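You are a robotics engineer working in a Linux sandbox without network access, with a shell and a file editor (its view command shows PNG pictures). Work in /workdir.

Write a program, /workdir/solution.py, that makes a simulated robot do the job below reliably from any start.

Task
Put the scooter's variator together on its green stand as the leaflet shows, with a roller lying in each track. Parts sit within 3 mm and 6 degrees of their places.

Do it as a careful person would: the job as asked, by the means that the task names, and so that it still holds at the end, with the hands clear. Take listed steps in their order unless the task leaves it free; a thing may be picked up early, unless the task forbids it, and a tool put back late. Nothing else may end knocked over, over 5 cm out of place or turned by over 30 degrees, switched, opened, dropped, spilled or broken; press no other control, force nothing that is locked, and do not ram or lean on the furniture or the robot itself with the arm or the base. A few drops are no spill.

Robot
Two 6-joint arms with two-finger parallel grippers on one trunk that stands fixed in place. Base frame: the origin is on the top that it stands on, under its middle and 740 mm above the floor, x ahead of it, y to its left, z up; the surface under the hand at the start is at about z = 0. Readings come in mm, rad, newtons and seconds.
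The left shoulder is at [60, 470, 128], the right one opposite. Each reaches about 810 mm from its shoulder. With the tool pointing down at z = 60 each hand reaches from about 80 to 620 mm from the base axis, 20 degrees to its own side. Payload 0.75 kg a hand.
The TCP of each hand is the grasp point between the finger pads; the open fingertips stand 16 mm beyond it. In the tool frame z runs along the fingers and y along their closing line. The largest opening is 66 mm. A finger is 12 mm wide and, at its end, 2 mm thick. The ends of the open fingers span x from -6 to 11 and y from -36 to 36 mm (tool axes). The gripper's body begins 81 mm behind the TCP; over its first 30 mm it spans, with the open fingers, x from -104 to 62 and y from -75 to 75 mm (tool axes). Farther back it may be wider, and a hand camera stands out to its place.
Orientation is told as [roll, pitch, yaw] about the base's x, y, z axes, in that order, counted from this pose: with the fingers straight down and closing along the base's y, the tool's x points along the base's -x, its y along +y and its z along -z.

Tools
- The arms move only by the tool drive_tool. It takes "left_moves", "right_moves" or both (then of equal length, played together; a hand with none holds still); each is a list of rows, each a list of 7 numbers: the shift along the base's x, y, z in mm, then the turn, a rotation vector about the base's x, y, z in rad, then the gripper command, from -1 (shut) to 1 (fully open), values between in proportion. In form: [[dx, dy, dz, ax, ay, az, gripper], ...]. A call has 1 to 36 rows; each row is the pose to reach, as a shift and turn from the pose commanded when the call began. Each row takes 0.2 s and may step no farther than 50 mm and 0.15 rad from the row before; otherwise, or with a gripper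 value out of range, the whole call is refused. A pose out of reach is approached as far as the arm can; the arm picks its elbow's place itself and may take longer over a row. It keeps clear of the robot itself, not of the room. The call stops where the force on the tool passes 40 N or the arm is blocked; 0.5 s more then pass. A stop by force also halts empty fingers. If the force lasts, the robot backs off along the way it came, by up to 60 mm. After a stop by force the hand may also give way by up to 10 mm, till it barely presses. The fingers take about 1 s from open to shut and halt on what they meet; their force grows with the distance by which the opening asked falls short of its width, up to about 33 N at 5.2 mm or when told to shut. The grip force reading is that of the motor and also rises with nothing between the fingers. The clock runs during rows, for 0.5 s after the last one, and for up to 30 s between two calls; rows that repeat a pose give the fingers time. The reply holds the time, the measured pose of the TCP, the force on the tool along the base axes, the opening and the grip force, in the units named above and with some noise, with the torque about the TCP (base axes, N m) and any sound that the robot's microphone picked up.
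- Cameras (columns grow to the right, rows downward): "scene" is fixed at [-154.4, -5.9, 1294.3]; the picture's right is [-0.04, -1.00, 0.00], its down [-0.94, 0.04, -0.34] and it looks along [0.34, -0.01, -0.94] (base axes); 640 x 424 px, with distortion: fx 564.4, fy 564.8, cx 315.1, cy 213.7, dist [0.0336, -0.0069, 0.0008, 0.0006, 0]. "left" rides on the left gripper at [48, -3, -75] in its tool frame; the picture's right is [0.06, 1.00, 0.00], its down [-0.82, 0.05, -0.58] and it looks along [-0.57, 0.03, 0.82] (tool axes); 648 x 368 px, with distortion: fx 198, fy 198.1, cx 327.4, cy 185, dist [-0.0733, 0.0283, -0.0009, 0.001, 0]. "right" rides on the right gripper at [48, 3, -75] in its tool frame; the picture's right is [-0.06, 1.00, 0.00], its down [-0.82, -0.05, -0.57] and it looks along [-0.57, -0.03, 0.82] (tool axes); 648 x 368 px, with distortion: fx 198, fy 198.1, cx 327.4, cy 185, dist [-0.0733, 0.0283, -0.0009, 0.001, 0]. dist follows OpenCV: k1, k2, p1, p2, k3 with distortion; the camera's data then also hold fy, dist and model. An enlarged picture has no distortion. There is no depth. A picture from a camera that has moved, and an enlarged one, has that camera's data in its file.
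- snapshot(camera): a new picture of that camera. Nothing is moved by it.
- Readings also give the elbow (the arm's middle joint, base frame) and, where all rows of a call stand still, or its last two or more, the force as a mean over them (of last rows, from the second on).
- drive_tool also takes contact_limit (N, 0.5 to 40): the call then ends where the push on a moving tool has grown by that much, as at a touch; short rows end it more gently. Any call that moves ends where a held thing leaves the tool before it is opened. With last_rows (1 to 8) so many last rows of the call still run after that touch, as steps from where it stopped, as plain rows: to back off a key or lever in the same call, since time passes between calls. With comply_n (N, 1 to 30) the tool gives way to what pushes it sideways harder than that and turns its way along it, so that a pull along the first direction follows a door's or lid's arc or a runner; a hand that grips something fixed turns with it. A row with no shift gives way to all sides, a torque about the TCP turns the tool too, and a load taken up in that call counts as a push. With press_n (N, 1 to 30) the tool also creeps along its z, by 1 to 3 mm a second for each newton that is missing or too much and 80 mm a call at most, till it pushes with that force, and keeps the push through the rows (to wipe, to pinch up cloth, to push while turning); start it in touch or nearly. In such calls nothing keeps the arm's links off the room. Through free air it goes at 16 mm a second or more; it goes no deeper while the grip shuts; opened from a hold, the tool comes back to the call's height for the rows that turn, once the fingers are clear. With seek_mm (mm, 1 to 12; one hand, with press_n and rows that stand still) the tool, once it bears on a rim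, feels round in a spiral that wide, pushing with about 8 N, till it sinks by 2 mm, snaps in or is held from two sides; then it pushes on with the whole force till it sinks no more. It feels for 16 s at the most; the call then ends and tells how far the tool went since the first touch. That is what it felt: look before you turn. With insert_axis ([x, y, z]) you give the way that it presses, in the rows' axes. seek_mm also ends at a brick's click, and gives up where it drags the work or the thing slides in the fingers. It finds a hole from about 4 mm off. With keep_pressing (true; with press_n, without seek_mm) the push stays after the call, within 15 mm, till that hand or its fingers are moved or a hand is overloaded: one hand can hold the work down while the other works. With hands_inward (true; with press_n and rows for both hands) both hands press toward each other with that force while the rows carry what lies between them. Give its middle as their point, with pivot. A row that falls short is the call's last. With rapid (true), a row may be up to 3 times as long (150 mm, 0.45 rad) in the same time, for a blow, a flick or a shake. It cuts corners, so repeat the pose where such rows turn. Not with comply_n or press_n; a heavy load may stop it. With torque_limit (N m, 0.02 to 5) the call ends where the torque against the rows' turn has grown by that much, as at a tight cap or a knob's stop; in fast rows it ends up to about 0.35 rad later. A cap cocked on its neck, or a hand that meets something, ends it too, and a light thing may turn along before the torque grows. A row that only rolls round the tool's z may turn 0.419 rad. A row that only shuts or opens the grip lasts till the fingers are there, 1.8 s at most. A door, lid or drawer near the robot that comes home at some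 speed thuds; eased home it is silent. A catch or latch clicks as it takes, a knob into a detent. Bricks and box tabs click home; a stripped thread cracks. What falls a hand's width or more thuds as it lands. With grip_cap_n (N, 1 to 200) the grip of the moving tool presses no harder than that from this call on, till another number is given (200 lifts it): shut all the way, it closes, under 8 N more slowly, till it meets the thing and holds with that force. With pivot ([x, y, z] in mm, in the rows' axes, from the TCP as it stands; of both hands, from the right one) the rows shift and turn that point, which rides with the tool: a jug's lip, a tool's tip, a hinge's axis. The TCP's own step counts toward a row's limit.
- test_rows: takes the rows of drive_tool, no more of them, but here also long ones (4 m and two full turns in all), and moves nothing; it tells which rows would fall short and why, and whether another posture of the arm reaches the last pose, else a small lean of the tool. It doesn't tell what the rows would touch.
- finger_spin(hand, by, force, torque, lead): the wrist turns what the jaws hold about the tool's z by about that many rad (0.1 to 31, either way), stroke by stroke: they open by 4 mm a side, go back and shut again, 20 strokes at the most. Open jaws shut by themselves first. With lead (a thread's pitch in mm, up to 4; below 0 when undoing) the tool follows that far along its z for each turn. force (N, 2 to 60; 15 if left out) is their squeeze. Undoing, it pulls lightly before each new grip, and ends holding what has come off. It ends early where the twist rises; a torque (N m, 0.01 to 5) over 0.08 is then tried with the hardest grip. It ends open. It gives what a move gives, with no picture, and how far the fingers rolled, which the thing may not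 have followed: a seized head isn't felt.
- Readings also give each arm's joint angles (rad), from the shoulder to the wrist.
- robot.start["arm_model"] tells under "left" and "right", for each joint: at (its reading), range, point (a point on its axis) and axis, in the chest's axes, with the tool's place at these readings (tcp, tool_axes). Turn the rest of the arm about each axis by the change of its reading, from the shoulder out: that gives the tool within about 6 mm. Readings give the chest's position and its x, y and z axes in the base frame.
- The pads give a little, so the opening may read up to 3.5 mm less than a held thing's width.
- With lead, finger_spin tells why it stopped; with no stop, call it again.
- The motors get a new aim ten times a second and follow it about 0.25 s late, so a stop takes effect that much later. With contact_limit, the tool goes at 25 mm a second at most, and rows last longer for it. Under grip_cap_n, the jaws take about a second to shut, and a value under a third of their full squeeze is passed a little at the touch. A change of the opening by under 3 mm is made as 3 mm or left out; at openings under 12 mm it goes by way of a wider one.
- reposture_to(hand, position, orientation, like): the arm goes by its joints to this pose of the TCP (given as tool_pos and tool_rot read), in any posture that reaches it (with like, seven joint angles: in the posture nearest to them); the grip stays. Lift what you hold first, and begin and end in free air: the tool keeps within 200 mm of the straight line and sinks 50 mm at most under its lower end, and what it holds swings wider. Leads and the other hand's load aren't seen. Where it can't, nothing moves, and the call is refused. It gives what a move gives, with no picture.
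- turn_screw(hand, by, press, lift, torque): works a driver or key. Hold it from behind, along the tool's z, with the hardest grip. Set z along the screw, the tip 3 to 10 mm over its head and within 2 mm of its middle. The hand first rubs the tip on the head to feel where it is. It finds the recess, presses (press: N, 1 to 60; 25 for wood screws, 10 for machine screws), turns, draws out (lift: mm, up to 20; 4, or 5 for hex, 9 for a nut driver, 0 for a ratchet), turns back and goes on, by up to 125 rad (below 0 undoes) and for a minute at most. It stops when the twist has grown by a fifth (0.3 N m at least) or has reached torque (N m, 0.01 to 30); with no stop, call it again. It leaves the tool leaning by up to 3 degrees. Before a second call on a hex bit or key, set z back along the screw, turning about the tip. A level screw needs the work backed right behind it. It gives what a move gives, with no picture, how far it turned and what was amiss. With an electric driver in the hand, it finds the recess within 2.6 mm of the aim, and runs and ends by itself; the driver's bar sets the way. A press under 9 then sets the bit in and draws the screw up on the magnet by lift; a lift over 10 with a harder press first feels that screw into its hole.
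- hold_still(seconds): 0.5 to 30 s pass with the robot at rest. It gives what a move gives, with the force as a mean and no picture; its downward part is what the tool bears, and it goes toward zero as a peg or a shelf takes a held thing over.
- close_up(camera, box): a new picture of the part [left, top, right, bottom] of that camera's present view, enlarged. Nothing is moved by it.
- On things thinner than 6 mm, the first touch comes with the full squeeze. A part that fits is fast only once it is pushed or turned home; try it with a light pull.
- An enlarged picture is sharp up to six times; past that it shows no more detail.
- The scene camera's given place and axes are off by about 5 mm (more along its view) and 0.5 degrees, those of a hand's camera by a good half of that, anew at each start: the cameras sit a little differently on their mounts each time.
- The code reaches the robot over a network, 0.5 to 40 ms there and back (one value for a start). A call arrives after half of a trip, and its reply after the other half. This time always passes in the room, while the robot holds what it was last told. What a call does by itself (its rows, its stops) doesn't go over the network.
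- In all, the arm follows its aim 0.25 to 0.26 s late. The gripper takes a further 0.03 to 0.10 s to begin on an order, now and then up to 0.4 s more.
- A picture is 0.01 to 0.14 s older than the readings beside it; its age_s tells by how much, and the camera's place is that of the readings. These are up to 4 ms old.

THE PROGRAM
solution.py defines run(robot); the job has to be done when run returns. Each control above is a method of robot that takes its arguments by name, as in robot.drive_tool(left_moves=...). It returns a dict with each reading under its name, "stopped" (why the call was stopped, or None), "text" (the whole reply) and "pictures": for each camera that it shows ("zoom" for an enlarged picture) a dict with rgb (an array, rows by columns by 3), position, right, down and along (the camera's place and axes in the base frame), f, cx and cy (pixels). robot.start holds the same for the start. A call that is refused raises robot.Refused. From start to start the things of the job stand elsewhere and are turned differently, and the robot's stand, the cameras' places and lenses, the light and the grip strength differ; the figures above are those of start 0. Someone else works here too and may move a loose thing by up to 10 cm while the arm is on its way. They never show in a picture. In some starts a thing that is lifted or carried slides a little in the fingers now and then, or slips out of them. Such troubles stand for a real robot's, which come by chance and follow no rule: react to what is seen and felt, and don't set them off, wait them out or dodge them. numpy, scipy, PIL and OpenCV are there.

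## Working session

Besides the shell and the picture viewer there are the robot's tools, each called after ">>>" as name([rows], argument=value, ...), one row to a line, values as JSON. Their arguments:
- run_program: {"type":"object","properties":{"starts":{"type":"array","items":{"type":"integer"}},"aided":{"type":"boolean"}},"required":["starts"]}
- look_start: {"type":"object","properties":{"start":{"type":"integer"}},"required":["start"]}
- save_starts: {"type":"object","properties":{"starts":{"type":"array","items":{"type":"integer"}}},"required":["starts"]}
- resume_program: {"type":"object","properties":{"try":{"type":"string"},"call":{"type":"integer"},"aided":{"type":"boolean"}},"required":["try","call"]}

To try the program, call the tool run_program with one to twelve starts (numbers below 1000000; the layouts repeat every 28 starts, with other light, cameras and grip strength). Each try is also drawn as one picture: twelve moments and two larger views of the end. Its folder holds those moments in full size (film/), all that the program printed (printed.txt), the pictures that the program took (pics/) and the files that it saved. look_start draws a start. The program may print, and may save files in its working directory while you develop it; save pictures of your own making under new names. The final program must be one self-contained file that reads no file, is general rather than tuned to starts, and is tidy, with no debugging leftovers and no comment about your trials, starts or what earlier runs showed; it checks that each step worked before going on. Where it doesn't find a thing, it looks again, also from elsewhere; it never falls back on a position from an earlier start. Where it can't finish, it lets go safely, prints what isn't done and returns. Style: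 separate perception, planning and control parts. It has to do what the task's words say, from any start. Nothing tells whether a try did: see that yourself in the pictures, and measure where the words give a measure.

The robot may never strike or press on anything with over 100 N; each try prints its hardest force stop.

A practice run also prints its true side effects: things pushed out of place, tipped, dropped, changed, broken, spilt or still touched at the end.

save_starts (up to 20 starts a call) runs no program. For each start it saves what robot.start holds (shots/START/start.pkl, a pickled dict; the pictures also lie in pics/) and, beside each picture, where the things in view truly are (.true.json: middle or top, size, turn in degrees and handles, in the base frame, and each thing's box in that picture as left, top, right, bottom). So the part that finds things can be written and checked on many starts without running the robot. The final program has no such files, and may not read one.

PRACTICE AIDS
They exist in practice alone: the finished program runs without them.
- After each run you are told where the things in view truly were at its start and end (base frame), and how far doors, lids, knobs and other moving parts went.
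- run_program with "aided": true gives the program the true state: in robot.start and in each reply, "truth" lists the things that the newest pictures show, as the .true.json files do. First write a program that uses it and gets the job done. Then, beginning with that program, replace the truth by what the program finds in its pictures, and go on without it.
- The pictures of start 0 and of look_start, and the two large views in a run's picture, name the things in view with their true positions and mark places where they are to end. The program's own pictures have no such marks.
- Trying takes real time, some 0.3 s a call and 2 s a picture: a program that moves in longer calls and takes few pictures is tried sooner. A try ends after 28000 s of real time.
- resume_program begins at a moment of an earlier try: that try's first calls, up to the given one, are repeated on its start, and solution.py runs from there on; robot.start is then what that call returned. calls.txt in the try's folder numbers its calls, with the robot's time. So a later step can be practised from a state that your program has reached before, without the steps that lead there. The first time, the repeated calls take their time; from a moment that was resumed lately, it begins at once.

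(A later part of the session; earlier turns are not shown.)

>>> run_program(starts=[306,308,309,311,312,313,314,315,317,318,319,320])

```text
start 306: the program ran to its end; ended at 623 s after 412 calls; force stops 0; side effects: none; picture: runs/047_start306/film.png
truly, at the start (base frame, mm): pulley boss middle [155.0, -168.0, 19.0], turned -52.0 degrees; roller weight middle [303.0, -232.0, 18.0], turned 28.0 degrees; roller weight middle [179.0, -138.0, 7.0], turned 49.0 degrees; roller weight middle [223.0, 158.0, 18.0], turned 103.0 degrees; roller weight middle [210.0, 51.0, 18.0], turned 48.0 degrees; roller weight middle [312.0, -3.0, 20.0], turned 30.0 degrees; roller weight middle [251.0, 189.0, 9.0], turned 176.0 degrees; slide piece middle [422.0, -141.0, 17.0], turned -107.0 degrees; slide piece middle [473.0, 159.0, 17.0], turned -171.0 degrees; slide piece middle [415.0, 124.0, 17.0], turned 167.0 degrees; ramp plate middle [310.0, -345.0, 23.0], turned -90.0 degrees; thrust collar middle [430.0, -308.0, 13.0], turned 70.0 degrees; variator pulley middle [325.0, -130.0, 47.0], turned -90.0 degrees; variator job board middle [340.0, -130.0, 15.0], turned -90.0 degrees; leaflet middle [615.0, -142.0, 133.0], turned -93.0 degrees
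truly, at the end (base frame, mm): roller weight middle [337.0, -109.0, 54.0], turned 60.0 degrees; roller weight middle [313.0, -150.0, 54.0], turned 60.0 degrees; roller weight middle [300.0, -130.0, 54.0], turned 2.0 degrees; roller weight middle [312.0, -108.0, 54.0], turned 117.0 degrees; roller weight middle [338.0, -152.0, 54.0], turned 120.0 degrees; slide piece middle [356.0, -112.0, 62.0], turned 30.0 degrees; slide piece middle [325.0, -165.0, 62.0], turned -90.0 degrees; slide piece middle [295.0, -112.0, 62.0], turned 150.0 degrees; ramp plate middle [325.0, -129.0, 69.0], turned -90.0 degrees; thrust collar middle [325.0, -130.0, 78.0], turned 95.0 degrees; yellow cloth middle [304.0, -627.0, 20.0], its own corners [[372.0, -530.0, 1.0], [299.0, -591.0, 1.0], [166.0, -629.0, 1.0], [406.0, -703.0, 1.0]], 32% lying open; variator pulley middle [325.0, -130.0, 47.0], turned -90.0 degrees; variator job board middle [340.0, -130.0, 15.0], turned -90.0 degrees; leaflet middle [615.0, -142.0, 133.0], turned -93.0 degrees
The variator is put together.

start 308: the program ran to its end; ended at 748 s after 457 calls; force stops 0; side effects: none; picture: runs/047_start308/film.png
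truly, at the start (base frame, mm): pulley boss middle [300.0, -215.0, 28.0], turned -115.0 degrees; roller weight middle [125.0, -47.0, 9.0], turned -105.0 degrees; roller weight middle [213.0, -59.0, 18.0], turned 28.0 degrees; roller weight middle [228.0, 179.0, 18.0], turned -172.0 degrees; roller weight middle [268.0, 127.0, 18.0], turned 58.0 degrees; roller weight middle [210.0, -126.0, 18.0], turned 79.0 degrees; roller weight middle [331.0, 175.0, 18.0], turned -84.0 degrees; slide piece middle [363.0, 54.0, 17.0], turned -132.0 degrees; slide piece middle [498.0, 144.0, 8.0], turned 158.0 degrees; slide piece middle [460.0, 137.0, 17.0], turned -14.0 degrees; ramp plate middle [310.0, -295.0, 23.0], turned -90.0 degrees; thrust collar middle [453.0, -13.0, 13.0], turned -127.0 degrees; variator pulley middle [325.0, -80.0, 47.0], turned -90.0 degrees; variator job board middle [340.0, -80.0, 15.0], turned -90.0 degrees; leaflet middle [619.0, -114.0, 133.0], turned -92.0 degrees
truly, at the end (base frame, mm): pulley boss middle [325.0, -80.0, 44.0], turned -93.0 degrees; roller weight middle [313.0, -58.0, 54.0], turned 118.0 degrees; roller weight middle [312.0, -101.0, 54.0], turned -120.0 degrees; roller weight middle [301.0, -80.0, 54.0], turned 0.0 degrees; roller weight middle [350.0, -79.0, 54.0], turned 0.0 degrees; roller weight middle [337.0, -102.0, 54.0], turned -60.0 degrees; slide piece middle [356.0, -62.0, 62.0], turned 30.0 degrees; slide piece middle [325.0, -115.0, 62.0], turned -90.0 degrees; slide piece middle [295.0, -62.0, 62.0], turned 150.0 degrees; ramp plate middle [325.0, -79.0, 69.0], turned -90.0 degrees; thrust collar middle [325.0, -80.0, 78.0], turned -129.0 degrees; yellow cloth middle [304.0, -577.0, 20.0], its own corners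 [[372.0, -480.0, 1.0], [299.0, -541.0, 1.0], [166.0, -579.0, 1.0], [406.0, -653.0, 1.0]], 32% lying open; variator pulley middle [325.0, -80.0, 47.0], turned -90.0 degrees; variator job board middle [340.0, -80.0, 15.0], turned -90.0 degrees
Setback: a roller is not where it was
The variator is put together.

start 309: the program ran to its end; ended at 533 s after 373 calls; force stops 0; side effects: none; picture: runs/047_start309/film.png
truly, at the start (base frame, mm): pulley boss middle [136.0, -41.0, 19.0], turned -134.0 degrees; roller weight middle [308.0, -76.0, 18.0], turned -45.0 degrees; roller weight middle [122.0, 36.0, 9.0], turned -18.0 degrees; roller weight middle [331.0, 91.0, 18.0], turned 0.0 degrees; roller weight middle [102.0, -85.0, 9.0], turned -157.0 degrees; roller weight middle [51.0, -103.0, 9.0], turned -172.0 degrees; roller weight middle [290.0, 68.0, 18.0], turned -34.0 degrees; slide piece middle [342.0, -4.0, 17.0], turned 112.0 degrees; slide piece middle [426.0, 105.0, 17.0], turned -126.0 degrees; slide piece middle [458.0, 44.0, 17.0], turned -104.0 degrees; ramp plate middle [310.0, -395.0, 23.0], turned -90.0 degrees; thrust collar middle [464.0, -75.0, 13.0], turned 69.0 degrees; variator pulley middle [325.0, -180.0, 47.0], turned -90.0 degrees; variator job board middle [340.0, -180.0, 15.0], turned -90.0 degrees; leaflet middle [603.0, -186.0, 133.0], turned -91.0 degrees
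truly, at the end (base frame, mm): pulley boss middle [325.0, -180.0, 44.0], turned -165.0 degrees; roller weight middle [313.0, -159.0, 54.0], turned -61.0 degrees; roller weight middle [337.0, -202.0, 54.0], turned -60.0 degrees; roller weight middle [312.0, -201.0, 54.0], turned 60.0 degrees; slide piece middle [355.0, -162.0, 62.0], turned 30.0 degrees; slide piece middle [325.0, -216.0, 62.0], turned -90.0 degrees; slide piece middle [294.0, -163.0, 62.0], turned 150.0 degrees; ramp plate middle [325.0, -180.0, 69.0], turned -90.0 degrees; thrust collar middle [325.0, -180.0, 78.0], turned 72.0 degrees; variator pulley middle [325.0, -180.0, 47.0], turned -90.0 degrees; variator job board middle [340.0, -180.0, 15.0], turned -90.0 degrees; yellow cloth middle [304.0, -678.0, 20.0], its own corners [[371.0, -580.0, 1.0], [299.0, -641.0, 1.0], [166.0, -679.0, 1.0], [406.0, -753.0, 1.0]], 32% lying open; leaflet middle [603.0, -186.0, 133.0], turned -91.0 degrees
The variator is put together.

start 311: the program ran to its end; ended at 560 s after 392 calls; force stops 0; side effects: none; picture: runs/047_start311/film.png
truly, at the start (base frame, mm): pulley boss middle [149.0, -111.0, 19.0], turned -71.0 degrees; roller weight middle [282.0, -313.0, 18.0], turned 131.0 degrees; roller weight middle [190.0, -1.0, 9.0], turned -121.0 degrees; roller weight middle [284.0, 82.0, 18.0], turned -153.0 degrees; roller weight middle [226.0, -121.0, 18.0], turned -137.0 degrees; roller weight middle [223.0, -228.0, 18.0], turned 148.0 degrees; roller weight middle [207.0, 85.0, 18.0], turned -60.0 degrees; slide piece middle [440.0, -68.0, 17.0], turned -167.0 degrees; slide piece middle [455.0, 84.0, 17.0], turned 25.0 degrees; slide piece middle [362.0, 99.0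, 17.0], turned 42.0 degrees; ramp plate middle [310.0, -395.0, 23.0], turned -90.0 degrees; thrust collar middle [445.0, -103.0, 13.0], turned -6.0 degrees; variator pulley middle [325.0, -180.0, 47.0], turned -90.0 degrees; variator job board middle [340.0, -180.0, 15.0], turned -90.0 degrees; leaflet middle [619.0, -142.0, 133.0], turned -88.0 degrees
truly, at the end (base frame, mm): roller weight middle [350.0, -180.0, 54.0], turned -180.0 degrees; roller weight middle [300.0, -180.0, 54.0], turned 180.0 degrees; roller weight middle [337.0, -201.0, 54.0], turned -60.0 degrees; roller weight middle [313.0, -159.0, 54.0], turned -60.0 degrees; roller weight middle [337.0, -158.0, 54.0], turned -120.0 degrees; roller weight middle [313.0, -201.0, 54.0], turned -120.0 degrees; slide piece middle [294.0, -162.0, 62.0], turned 150.0 degrees; slide piece middle [325.0, -215.0, 62.0], turned -90.0 degrees; slide piece middle [355.0, -162.0, 62.0], turned 30.0 degrees; ramp plate middle [325.0, -180.0, 69.0], turned -90.0 degrees; thrust collar middle [325.0, -180.0, 78.0], turned -6.0 degrees; variator pulley middle [325.0, -180.0, 47.0], turned -90.0 degrees; variator job board middle [340.0, -180.0, 15.0], turned -90.0 degrees; yellow cloth middle [304.0, -678.0, 20.0], its own corners [[371.0, -580.0, 1.0], [299.0, -641.0, 1.0], [166.0, -679.0, 1.0], [406.0, -753.0, 1.0]], 32% lying open; leaflet middle [619.0, -142.0, 133.0], turned -88.0 degrees
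Setback: the fingers do not get round a slide
The variator is put together.

start 312: the program ran to its end; ended at 602 s after 408 calls; force stops 0; side effects: none; picture: runs/047_start312/film.png
truly, at the start (base frame, mm): pulley boss middle [160.0, -240.0, 19.0], turned 133.0 degrees; roller weight middle [217.0, -319.0, 18.0], turned -115.0 degrees; roller weight middle [158.0, 5.0, 9.0], turned 89.0 degrees; roller weight middle [235.0, 107.0, 18.0], turned -48.0 degrees; roller weight middle [155.0, 51.0, 9.0], turned -112.0 degrees; roller weight middle [110.0, -177.0, 9.0], turned -31.0 degrees; roller weight middle [347.0, 97.0, 18.0], turned -168.0 degrees; slide piece middle [436.0, -140.0, 17.0], turned 82.0 degrees; slide piece middle [458.0, 64.0, 17.0], turned 40.0 degrees; slide piece middle [361.0, 70.0, 17.0], turned -15.0 degrees; ramp plate middle [310.0, -395.0, 23.0], turned -90.0 degrees; thrust collar middle [434.0, -365.0, 13.0], turned -117.0 degrees; variator pulley middle [325.0, -180.0, 47.0], turned -90.0 degrees; variator job board middle [340.0, -180.0, 15.0], turned -90.0 degrees; leaflet middle [605.0, -207.0, 133.0], turned -89.0 degrees
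truly, at the end (base frame, mm): roller weight middle [350.0, -180.0, 54.0], turned -180.0 degrees; roller weight middle [313.0, -158.0, 54.0], turned 120.0 degrees; roller weight middle [338.0, -201.0, 54.0], turned -60.0 degrees; roller weight middle [312.0, -202.0, 54.0], turned 60.0 degrees; slide piece middle [355.0, -162.0, 62.0], turned 30.0 degrees; slide piece middle [325.0, -215.0, 62.0], turned -90.0 degrees; slide piece middle [295.0, -162.0, 62.0], turned 150.0 degrees; ramp plate middle [325.0, -180.0, 69.0], turned -90.0 degrees; thrust collar middle [325.0, -180.0, 78.0], turned -81.0 degrees; variator pulley middle [325.0, -180.0, 47.0], turned -90.0 degrees; variator job board middle [340.0, -180.0, 15.0], turned -90.0 degrees; yellow cloth middle [304.0, -677.0, 20.0], its own corners [[372.0, -580.0, 1.0], [300.0, -641.0, 1.0], [166.0, -679.0, 1.0], [406.0, -753.0, 1.0]], 32% lying open; leaflet middle [605.0, -207.0, 133.0], turned -89.0 degrees
Setback: the fingers do not get round a roller
Setback: the fingers do not get round a roller
Setback: the fingers do not get round a roller
The variator is put together.

start 313: the program ran to its end; ended at 613 s after 409 calls; force stops 0; side effects: none; picture: runs/047_start313/film.png
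truly, at the start (base frame, mm): pulley boss middle [207.0, -38.0, 28.0], turned -35.0 degrees; roller weight middle [207.0, -202.0, 18.0], turned 140.0 degrees; roller weight middle [253.0, 37.0, 18.0], turned 136.0 degrees; roller weight middle [355.0, 130.0, 18.0], turned 115.0 degrees; roller weight middle [155.0, -92.0, 9.0], turned -153.0 degrees; roller weight middle [164.0, 17.0, 9.0], turned -146.0 degrees; roller weight middle [173.0, 138.0, 7.0], turned -103.0 degrees; slide piece middle [429.0, -212.0, 17.0], turned 47.0 degrees; slide piece middle [405.0, 96.0, 17.0], turned -104.0 degrees; slide piece middle [358.0, 32.0, 17.0], turned 1.0 degrees; ramp plate middle [310.0, -345.0, 23.0], turned -90.0 degrees; thrust collar middle [420.0, -294.0, 13.0], turned 96.0 degrees; variator pulley middle [325.0, -130.0, 47.0], turned -90.0 degrees; variator job board middle [340.0, -130.0, 15.0], turned -90.0 degrees; leaflet middle [621.0, -134.0, 133.0], turned -87.0 degrees
truly, at the end (base frame, mm): pulley boss middle [324.0, -131.0, 44.0], turned -65.0 degrees; roller weight middle [349.0, -131.0, 54.0], turned 0.0 degrees; roller weight middle [299.0, -131.0, 54.0], turned 0.0 degrees; roller weight middle [337.0, -151.0, 54.0], turned 121.0 degrees; roller weight middle [337.0, -109.0, 54.0], turned -120.0 degrees; roller weight middle [312.0, -109.0, 54.0], turned -59.0 degrees; roller weight middle [312.0, -151.0, 54.0], turned -119.0 degrees; slide piece middle [354.0, -113.0, 62.0], turned 30.0 degrees; slide piece middle [325.0, -165.0, 62.0], turned -90.0 degrees; slide piece middle [294.0, -113.0, 62.0], turned 151.0 degrees; ramp plate middle [325.0, -130.0, 69.0], turned -90.0 degrees; thrust collar middle [325.0, -130.0, 78.0], turned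 124.0 degrees; yellow cloth middle [304.0, -627.0, 20.0], its own corners [[372.0, -530.0, 1.0], [299.0, -591.0, 1.0], [166.0, -629.0, 1.0], [406.0, -703.0, 1.0]], 32% lying open; variator pulley middle [324.0, -130.0, 47.0], turned -90.0 degrees; variator job board middle [340.0, -130.0, 15.0], turned -90.0 degrees; leaflet middle [621.0, -134.0, 133.0], turned -87.0 degrees
The variator is put together.

start 314: the program ran to its end; ended at 637 s after 440 calls; force stops 0; side effects: none; picture: runs/047_start314/film.png
truly, at the start (base frame, mm): pulley boss middle [220.0, -257.0, 28.0], turned -136.0 degrees; roller weight middle [119.0, 11.0, 9.0], turned 92.0 degrees; roller weight middle [216.0, -64.0, 18.0], turned 50.0 degrees; roller weight middle [247.0, 196.0, 18.0], turned 71.0 degrees; roller weight middle [132.0, -152.0, 9.0], turned -113.0 degrees; roller weight middle [269.0, 144.0, 18.0], turned -90.0 degrees; roller weight middle [263.0, 241.0, 9.0], turned -12.0 degrees; slide piece middle [452.0, 26.0, 17.0], turned 17.0 degrees; slide piece middle [467.0, 238.0, 8.0], turned -69.0 degrees; slide piece middle [388.0, 86.0, 17.0], turned -60.0 degrees; ramp plate middle [310.0, -295.0, 23.0], turned -90.0 degrees; thrust collar middle [404.0, -266.0, 13.0], turned 80.0 degrees; variator pulley middle [325.0, -80.0, 47.0], turned -90.0 degrees; variator job board middle [340.0, -80.0, 15.0], turned -90.0 degrees; leaflet middle [608.0, -33.0, 133.0], turned -86.0 degrees
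truly, at the end (base frame, mm): pulley boss middle [325.0, -80.0, 44.0], turned -139.0 degrees; roller weight middle [313.0, -58.0, 54.0], turned 120.0 degrees; roller weight middle [337.0, -59.0, 54.0], turned 60.0 degrees; roller weight middle [313.0, -101.0, 54.0], turned 60.0 degrees; roller weight middle [350.0, -80.0, 54.0], turned -179.0 degrees; roller weight middle [301.0, -81.0, 54.0], turned 180.0 degrees; roller weight middle [337.0, -102.0, 54.0], turned -62.0 degrees; slide piece middle [356.0, -62.0, 62.0], turned 30.0 degrees; slide piece middle [325.0, -115.0, 62.0], turned -90.0 degrees; slide piece middle [294.0, -62.0, 62.0], turned 150.0 degrees; ramp plate middle [325.0, -80.0, 69.0], turned -90.0 degrees; thrust collar middle [325.0, -80.0, 78.0], turned 110.0 degrees; yellow cloth middle [304.0, -578.0, 20.0], its own corners [[371.0, -480.0, 1.0], [299.0, -541.0, 1.0], [166.0, -579.0, 1.0], [406.0, -653.0, 1.0]], 32% lying open; variator pulley middle [325.0, -80.0, 47.0], turned -90.0 degrees; variator job board middle [340.0, -80.0, 15.0], turned -90.0 degrees
Setback: the right arm was stopped: stopped in row 3 (right hand): the held thing left the tool; the commanded pose is now the measured one
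The variator is put together.

start 315: the program ran to its end; ended at 596 s after 411 calls; force stops 0; side effects: none; picture: runs/047_start315/film.png
truly, at the start (base frame, mm): pulley boss middle [245.0, -49.0, 29.0], turned -20.0 degrees; roller weight middle [186.0, -102.0, 7.0], turned 116.0 degrees; roller weight middle [296.0, 53.0, 18.0], turned 162.0 degrees; roller weight middle [250.0, 75.0, 18.0], turned -90.0 degrees; roller weight middle [164.0, -209.0, 9.0], turned 23.0 degrees; roller weight middle [215.0, -253.0, 18.0], turned 138.0 degrees; roller weight middle [296.0, 93.0, 18.0], turned -90.0 degrees; slide piece middle [450.0, -312.0, 17.0], turned 29.0 degrees; slide piece middle [397.0, -14.0, 17.0], turned 101.0 degrees; slide piece middle [427.0, 110.0, 17.0], turned 171.0 degrees; ramp plate middle [310.0, -395.0, 23.0], turned -90.0 degrees; thrust collar middle [366.0, -290.0, 13.0], turned 2.0 degrees; variator pulley middle [325.0, -180.0, 47.0], turned -90.0 degrees; variator job board middle [340.0, -180.0, 15.0], turned -90.0 degrees; leaflet middle [600.0, -147.0, 133.0], turned -87.0 degrees
truly, at the end (base frame, mm): pulley boss middle [325.0, -180.0, 44.0], turned -52.0 degrees; roller weight middle [312.0, -158.0, 54.0], turned -60.0 degrees; roller weight middle [312.0, -201.0, 54.0], turned -120.0 degrees; roller weight middle [300.0, -180.0, 54.0], turned 180.0 degrees; roller weight middle [337.0, -158.0, 54.0], turned 60.0 degrees; roller weight middle [350.0, -180.0, 54.0], turned 180.0 degrees; roller weight middle [338.0, -202.0, 54.0], turned -60.0 degrees; slide piece middle [356.0, -162.0, 62.0], turned 30.0 degrees; slide piece middle [295.0, -162.0, 62.0], turned 150.0 degrees; slide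 piece middle [325.0, -215.0, 62.0], turned -90.0 degrees; ramp plate middle [325.0, -179.0, 69.0], turned -90.0 degrees; thrust collar middle [325.0, -180.0, 78.0], turned 36.0 degrees; variator pulley middle [325.0, -180.0, 47.0], turned -90.0 degrees; variator job board middle [340.0, -180.0, 15.0], turned -90.0 degrees; yellow cloth middle [304.0, -677.0, 20.0], its own corners [[372.0, -580.0, 1.0], [300.0, -641.0, 1.0], [166.0, -679.0, 1.0], [406.0, -753.0, 1.0]], 32% lying open; leaflet middle [600.0, -147.0, 133.0], turned -87.0 degrees
Setback: the fingers missed a roller
Setback: a roller is not where it was
The variator is put together.

start 317: the program ran to its end; ended at 684 s after 447 calls; force stops 0; side effects: none; picture: runs/047_start317/film.png
truly, at the start (base frame, mm): pulley boss middle [212.0, -157.0, 28.0], turned 123.0 degrees; roller weight middle [241.0, -238.0, 18.0], turned 166.0 degrees; roller weight middle [286.0, 128.0, 18.0], turned -78.0 degrees; roller weight middle [338.0, 264.0, 9.0], turned 57.0 degrees; roller weight middle [170.0, 17.0, 9.0], turned 174.0 degrees; roller weight middle [167.0, 158.0, 9.0], turned -128.0 degrees; roller weight middle [288.0, 207.0, 18.0], turned 5.0 degrees; slide piece middle [488.0, 67.0, 8.0], turned 83.0 degrees; slide piece middle [397.0, 136.0, 17.0], turned -117.0 degrees; slide piece middle [396.0, 82.0, 17.0], turned 14.0 degrees; ramp plate middle [310.0, -295.0, 23.0], turned -90.0 degrees; thrust collar middle [347.0, -210.0, 13.0], turned 18.0 degrees; variator pulley middle [325.0, -80.0, 47.0], turned -90.0 degrees; variator job board middle [340.0, -80.0, 15.0], turned -90.0 degrees; leaflet middle [619.0, -81.0, 133.0], turned -87.0 degrees
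truly, at the end (base frame, mm): pulley boss middle [325.0, -80.0, 44.0], turned 122.0 degrees; roller weight middle [349.0, -80.0, 54.0], turned 179.0 degrees; roller weight middle [313.0, -59.0, 54.0], turned -60.0 degrees; roller weight middle [337.0, -102.0, 54.0], turned 120.0 degrees; roller weight middle [300.0, -80.0, 54.0], turned -180.0 degrees; roller weight middle [312.0, -102.0, 54.0], turned 60.0 degrees; slide piece middle [295.0, -62.0, 62.0], turned 150.0 degrees; slide piece middle [325.0, -116.0, 62.0], turned -90.0 degrees; slide piece middle [356.0, -62.0, 62.0], turned 30.0 degrees; ramp plate middle [325.0, -80.0, 69.0], turned -90.0 degrees; thrust collar middle [325.0, -80.0, 78.0], turned 45.0 degrees; yellow cloth middle [304.0, -578.0, 20.0], its own corners [[371.0, -480.0, 1.0], [299.0, -541.0, 1.0], [166.0, -579.0, 1.0], [406.0, -653.0, 1.0]], 32% lying open; variator pulley middle [325.0, -80.0, 47.0], turned -90.0 degrees; variator job board middle [340.0, -80.0, 15.0], turned -90.0 degrees
Setback: a boss is not where it was
The variator is put together.

start 318: the program ran to its end; ended at 762 s after 459 calls; force stops 0; side effects: none; picture: runs/047_start318/film.png
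truly, at the start (base frame, mm): pulley boss middle [234.0, 63.0, 29.0], turned -94.0 degrees; roller weight middle [214.0, -59.0, 18.0], turned -48.0 degrees; roller weight middle [185.0, -1.0, 7.0], turned 122.0 degrees; roller weight middle [195.0, 212.0, 9.0], turned 65.0 degrees; roller weight middle [183.0, -164.0, 7.0], turned -57.0 degrees; roller weight middle [173.0, 159.0, 9.0], turned 18.0 degrees; roller weight middle [241.0, 196.0, 18.0], turned -59.0 degrees; slide piece middle [433.0, 39.0, 17.0], turned 151.0 degrees; slide piece middle [443.0, 209.0, 17.0], turned -158.0 degrees; slide piece middle [365.0, 149.0, 17.0], turned -122.0 degrees; ramp plate middle [310.0, -295.0, 23.0], turned -90.0 degrees; thrust collar middle [364.0, -221.0, 13.0], turned -173.0 degrees; yellow cloth middle [304.0, -578.0, 20.0], its own corners [[371.0, -480.0, 1.0], [299.0, -541.0, 1.0], [166.0, -579.0, 1.0], [406.0, -653.0, 1.0]], 32% lying open; variator pulley middle [325.0, -80.0, 47.0], turned -90.0 degrees; variator job board middle [340.0, -80.0, 15.0], turned -90.0 degrees
truly, at the end (base frame, mm): pulley boss middle [325.0, -80.0, 44.0], turned -99.0 degrees; roller weight middle [337.0, -58.0, 54.0], turned -120.0 degrees; roller weight middle [313.0, -59.0, 54.0], turned 120.0 degrees; roller weight middle [338.0, -101.0, 54.0], turned 120.0 degrees; roller weight middle [312.0, -102.0, 54.0], turned -120.0 degrees; slide piece middle [356.0, -62.0, 62.0], turned 30.0 degrees; slide piece middle [325.0, -115.0, 62.0], turned -90.0 degrees; slide piece middle [295.0, -62.0, 62.0], turned 150.0 degrees; ramp plate middle [325.0, -79.0, 69.0], turned -90.0 degrees; thrust collar middle [325.0, -80.0, 78.0], turned -141.0 degrees; yellow cloth middle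 [304.0, -578.0, 20.0], its own corners [[371.0, -480.0, 1.0], [299.0, -541.0, 1.0], [166.0, -579.0, 1.0], [406.0, -653.0, 1.0]], 32% lying open; variator pulley middle [325.0, -80.0, 47.0], turned -90.0 degrees; variator job board middle [340.0, -80.0, 15.0], turned -90.0 degrees
The variator is put together.

start 319: the program ran to its end; ended at 653 s after 418 calls; force stops 0; side effects: none; picture: runs/047_start319/film.png
truly, at the start (base frame, mm): pulley boss middle [288.0, -76.0, 28.0], turned -23.0 degrees; roller weight middle [216.0, -263.0, 18.0], turned -6.0 degrees; roller weight middle [169.0, -226.0, 9.0], turned 86.0 degrees; roller weight middle [247.0, 104.0, 18.0], turned 170.0 degrees; roller weight middle [60.0, -100.0, 9.0], turned -65.0 degrees; roller weight middle [127.0, -128.0, 9.0], turned -130.0 degrees; roller weight middle [315.0, 75.0, 18.0], turned -90.0 degrees; slide piece middle [369.0, -282.0, 17.0], turned 112.0 degrees; slide piece middle [405.0, 59.0, 17.0], turned 77.0 degrees; ramp plate middle [310.0, -395.0, 23.0], turned -90.0 degrees; thrust collar middle [437.0, -355.0, 13.0], turned 64.0 degrees; variator pulley middle [325.0, -180.0, 47.0], turned -90.0 degrees; variator job board middle [340.0, -180.0, 15.0], turned -90.0 degrees; leaflet middle [590.0, -232.0, 133.0], turned -89.0 degrees
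truly, at the end (base frame, mm): pulley boss middle [325.0, -180.0, 44.0], turned -50.0 degrees; roller weight middle [349.0, -180.0, 54.0], turned 0.0 degrees; roller weight middle [337.0, -159.0, 54.0], turned 60.0 degrees; roller weight middle [338.0, -201.0, 54.0], turned 120.0 degrees; roller weight middle [312.0, -201.0, 54.0], turned -120.0 degrees; slide piece middle [356.0, -162.0, 62.0], turned 30.0 degrees; slide piece middle [295.0, -163.0, 62.0], turned 150.0 degrees; slide piece middle [325.0, -216.0, 62.0], turned -90.0 degrees; ramp plate middle [326.0, -180.0, 69.0], turned -90.0 degrees; thrust collar middle [325.0, -180.0, 78.0], turned 95.0 degrees; variator pulley middle [325.0, -180.0, 47.0], turned -90.0 degrees; variator job board middle [340.0, -180.0, 15.0], turned -90.0 degrees; yellow cloth middle [304.0, -678.0, 20.0], its own corners [[371.0, -580.0, 1.0], [299.0, -641.0, 1.0], [166.0, -679.0, 1.0], [406.0, -753.0, 1.0]], 32% lying open; leaflet middle [590.0, -232.0, 133.0], turned -89.0 degrees
Setback: the right arm was stopped: stopped in row 3 (right hand): the held thing left the tool; the commanded pose is now the measured one
The variator is put together.

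start 320: the program ran to its end; ended at 707 s after 432 calls; force stops 0; side effects: none; picture: runs/047_start320/film.png
truly, at the start (base frame, mm): pulley boss middle [174.0, -37.0, 28.0], turned 169.0 degrees; roller weight middle [133.0, 44.0, 7.0], turned 60.0 degrees; roller weight middle [157.0, 88.0, 18.0], turned 45.0 degrees; roller weight middle [290.0, 191.0, 18.0], turned 2.0 degrees; roller weight middle [222.0, 66.0, 18.0], turned 33.0 degrees; roller weight middle [88.0, 33.0, 9.0], turned -21.0 degrees; roller weight middle [158.0, 175.0, 18.0], turned 10.0 degrees; slide piece middle [394.0, -177.0, 17.0], turned -38.0 degrees; slide piece middle [316.0, 146.0, 17.0], turned -169.0 degrees; slide piece middle [340.0, 318.0, 8.0], turned 152.0 degrees; ramp plate middle [260.0, -295.0, 23.0], turned -90.0 degrees; thrust collar middle [375.0, -255.0, 13.0], turned -178.0 degrees; variator pulley middle [275.0, -80.0, 47.0], turned -90.0 degrees; variator job board middle [290.0, -80.0, 15.0], turned -90.0 degrees; leaflet middle [550.0, -68.0, 133.0], turned -91.0 degrees
truly, at the end (base frame, mm): pulley boss middle [275.0, -80.0, 44.0], turned 170.0 degrees; roller weight middle [251.0, -80.0, 54.0], turned 0.0 degrees; roller weight middle [288.0, -102.0, 54.0], turned 120.0 degrees; roller weight middle [263.0, -58.0, 54.0], turned 119.0 degrees; roller weight middle [262.0, -102.0, 54.0], turned 60.0 degrees; slide piece middle [306.0, -62.0, 62.0], turned 30.0 degrees; slide piece middle [244.0, -62.0, 62.0], turned 149.0 degrees; slide piece middle [275.0, -116.0, 62.0], turned -90.0 degrees; ramp plate middle [275.0, -80.0, 69.0], turned -90.0 degrees; thrust collar middle [275.0, -80.0, 78.0], turned -143.0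 degrees; yellow cloth middle [254.0, -578.0, 20.0], its own corners [[321.0, -480.0, 1.0], [249.0, -541.0, 1.0], [116.0, -579.0, 1.0], [356.0, -653.0, 1.0]], 32% lying open; variator pulley middle [275.0, -80.0, 47.0], turned -90.0 degrees; variator job board middle [290.0, -80.0, 15.0], turned -90.0 degrees; leaflet middle [550.0, -68.0, 133.0], turned -91.0 degrees
The variator is put together.
```

```bash
cd /workdir && cp solution.py backup/solution_final_047.py && cat dev/t_final.py && ls runs/047_start312 && ls runs/047_start312/pics | tail -8 && sed -n 1,12p runs/047_start312/calls.txt | cut -c1-220
```

```text
# montage of the last look into the pulley before the plate is taken, for each try of a run (works without the dev log too)
from replay import *
ims=[]
for d in sorted(glob.glob('/workdir/runs/%s_start*'%sys.argv[1])):
    run=os.path.basename(d); P=pics(run)
    L=open(d+'/log.txt').read().split('\n')
    k=[i for i,l in enumerate(L) if 'PLAN plate' in l][0]
    n=[int(l.split()[0]) for l in L[:k] if ' pulley (' in l][-1]
    im=cv2.imread(P[n]); h,w=im.shape[:2]; im=im[:,w//2-h//2:w//2+h//2]
    im=cv2.resize(im,(300,300)); cv2.putText(im,d.split('start')[1],(4,20),0,.6,(0,255,255),2); ims.append(im)
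while len(ims)%4: ims.append(np.zeros_like(ims[0]))
cv2.imwrite('/tmp/a.png',np.vstack([np.hstack(ims[i:i+4]) for i in range(0,len(ims),4)]))
calls.txt
film
film.png
pics
printed.txt
solution.py
444_zoom.json
444_zoom.png
448_zoom.json
448_zoom.png
451_zoom.json
451_zoom.png
452_zoom.json
452_zoom.png
1 2.0 s reposture_to
2 3.1 s reposture_to
3 6.6 s hold_still
4 6.6 s snapshot
5 6.7 s close_up
6 8.2 s test_rows
7 11.5 s drive_tool
8 11.5 s close_up
9 11.8 s close_up
10 12.1 s test_rows
11 15.5 s drive_tool
12 15.5 s close_up
```

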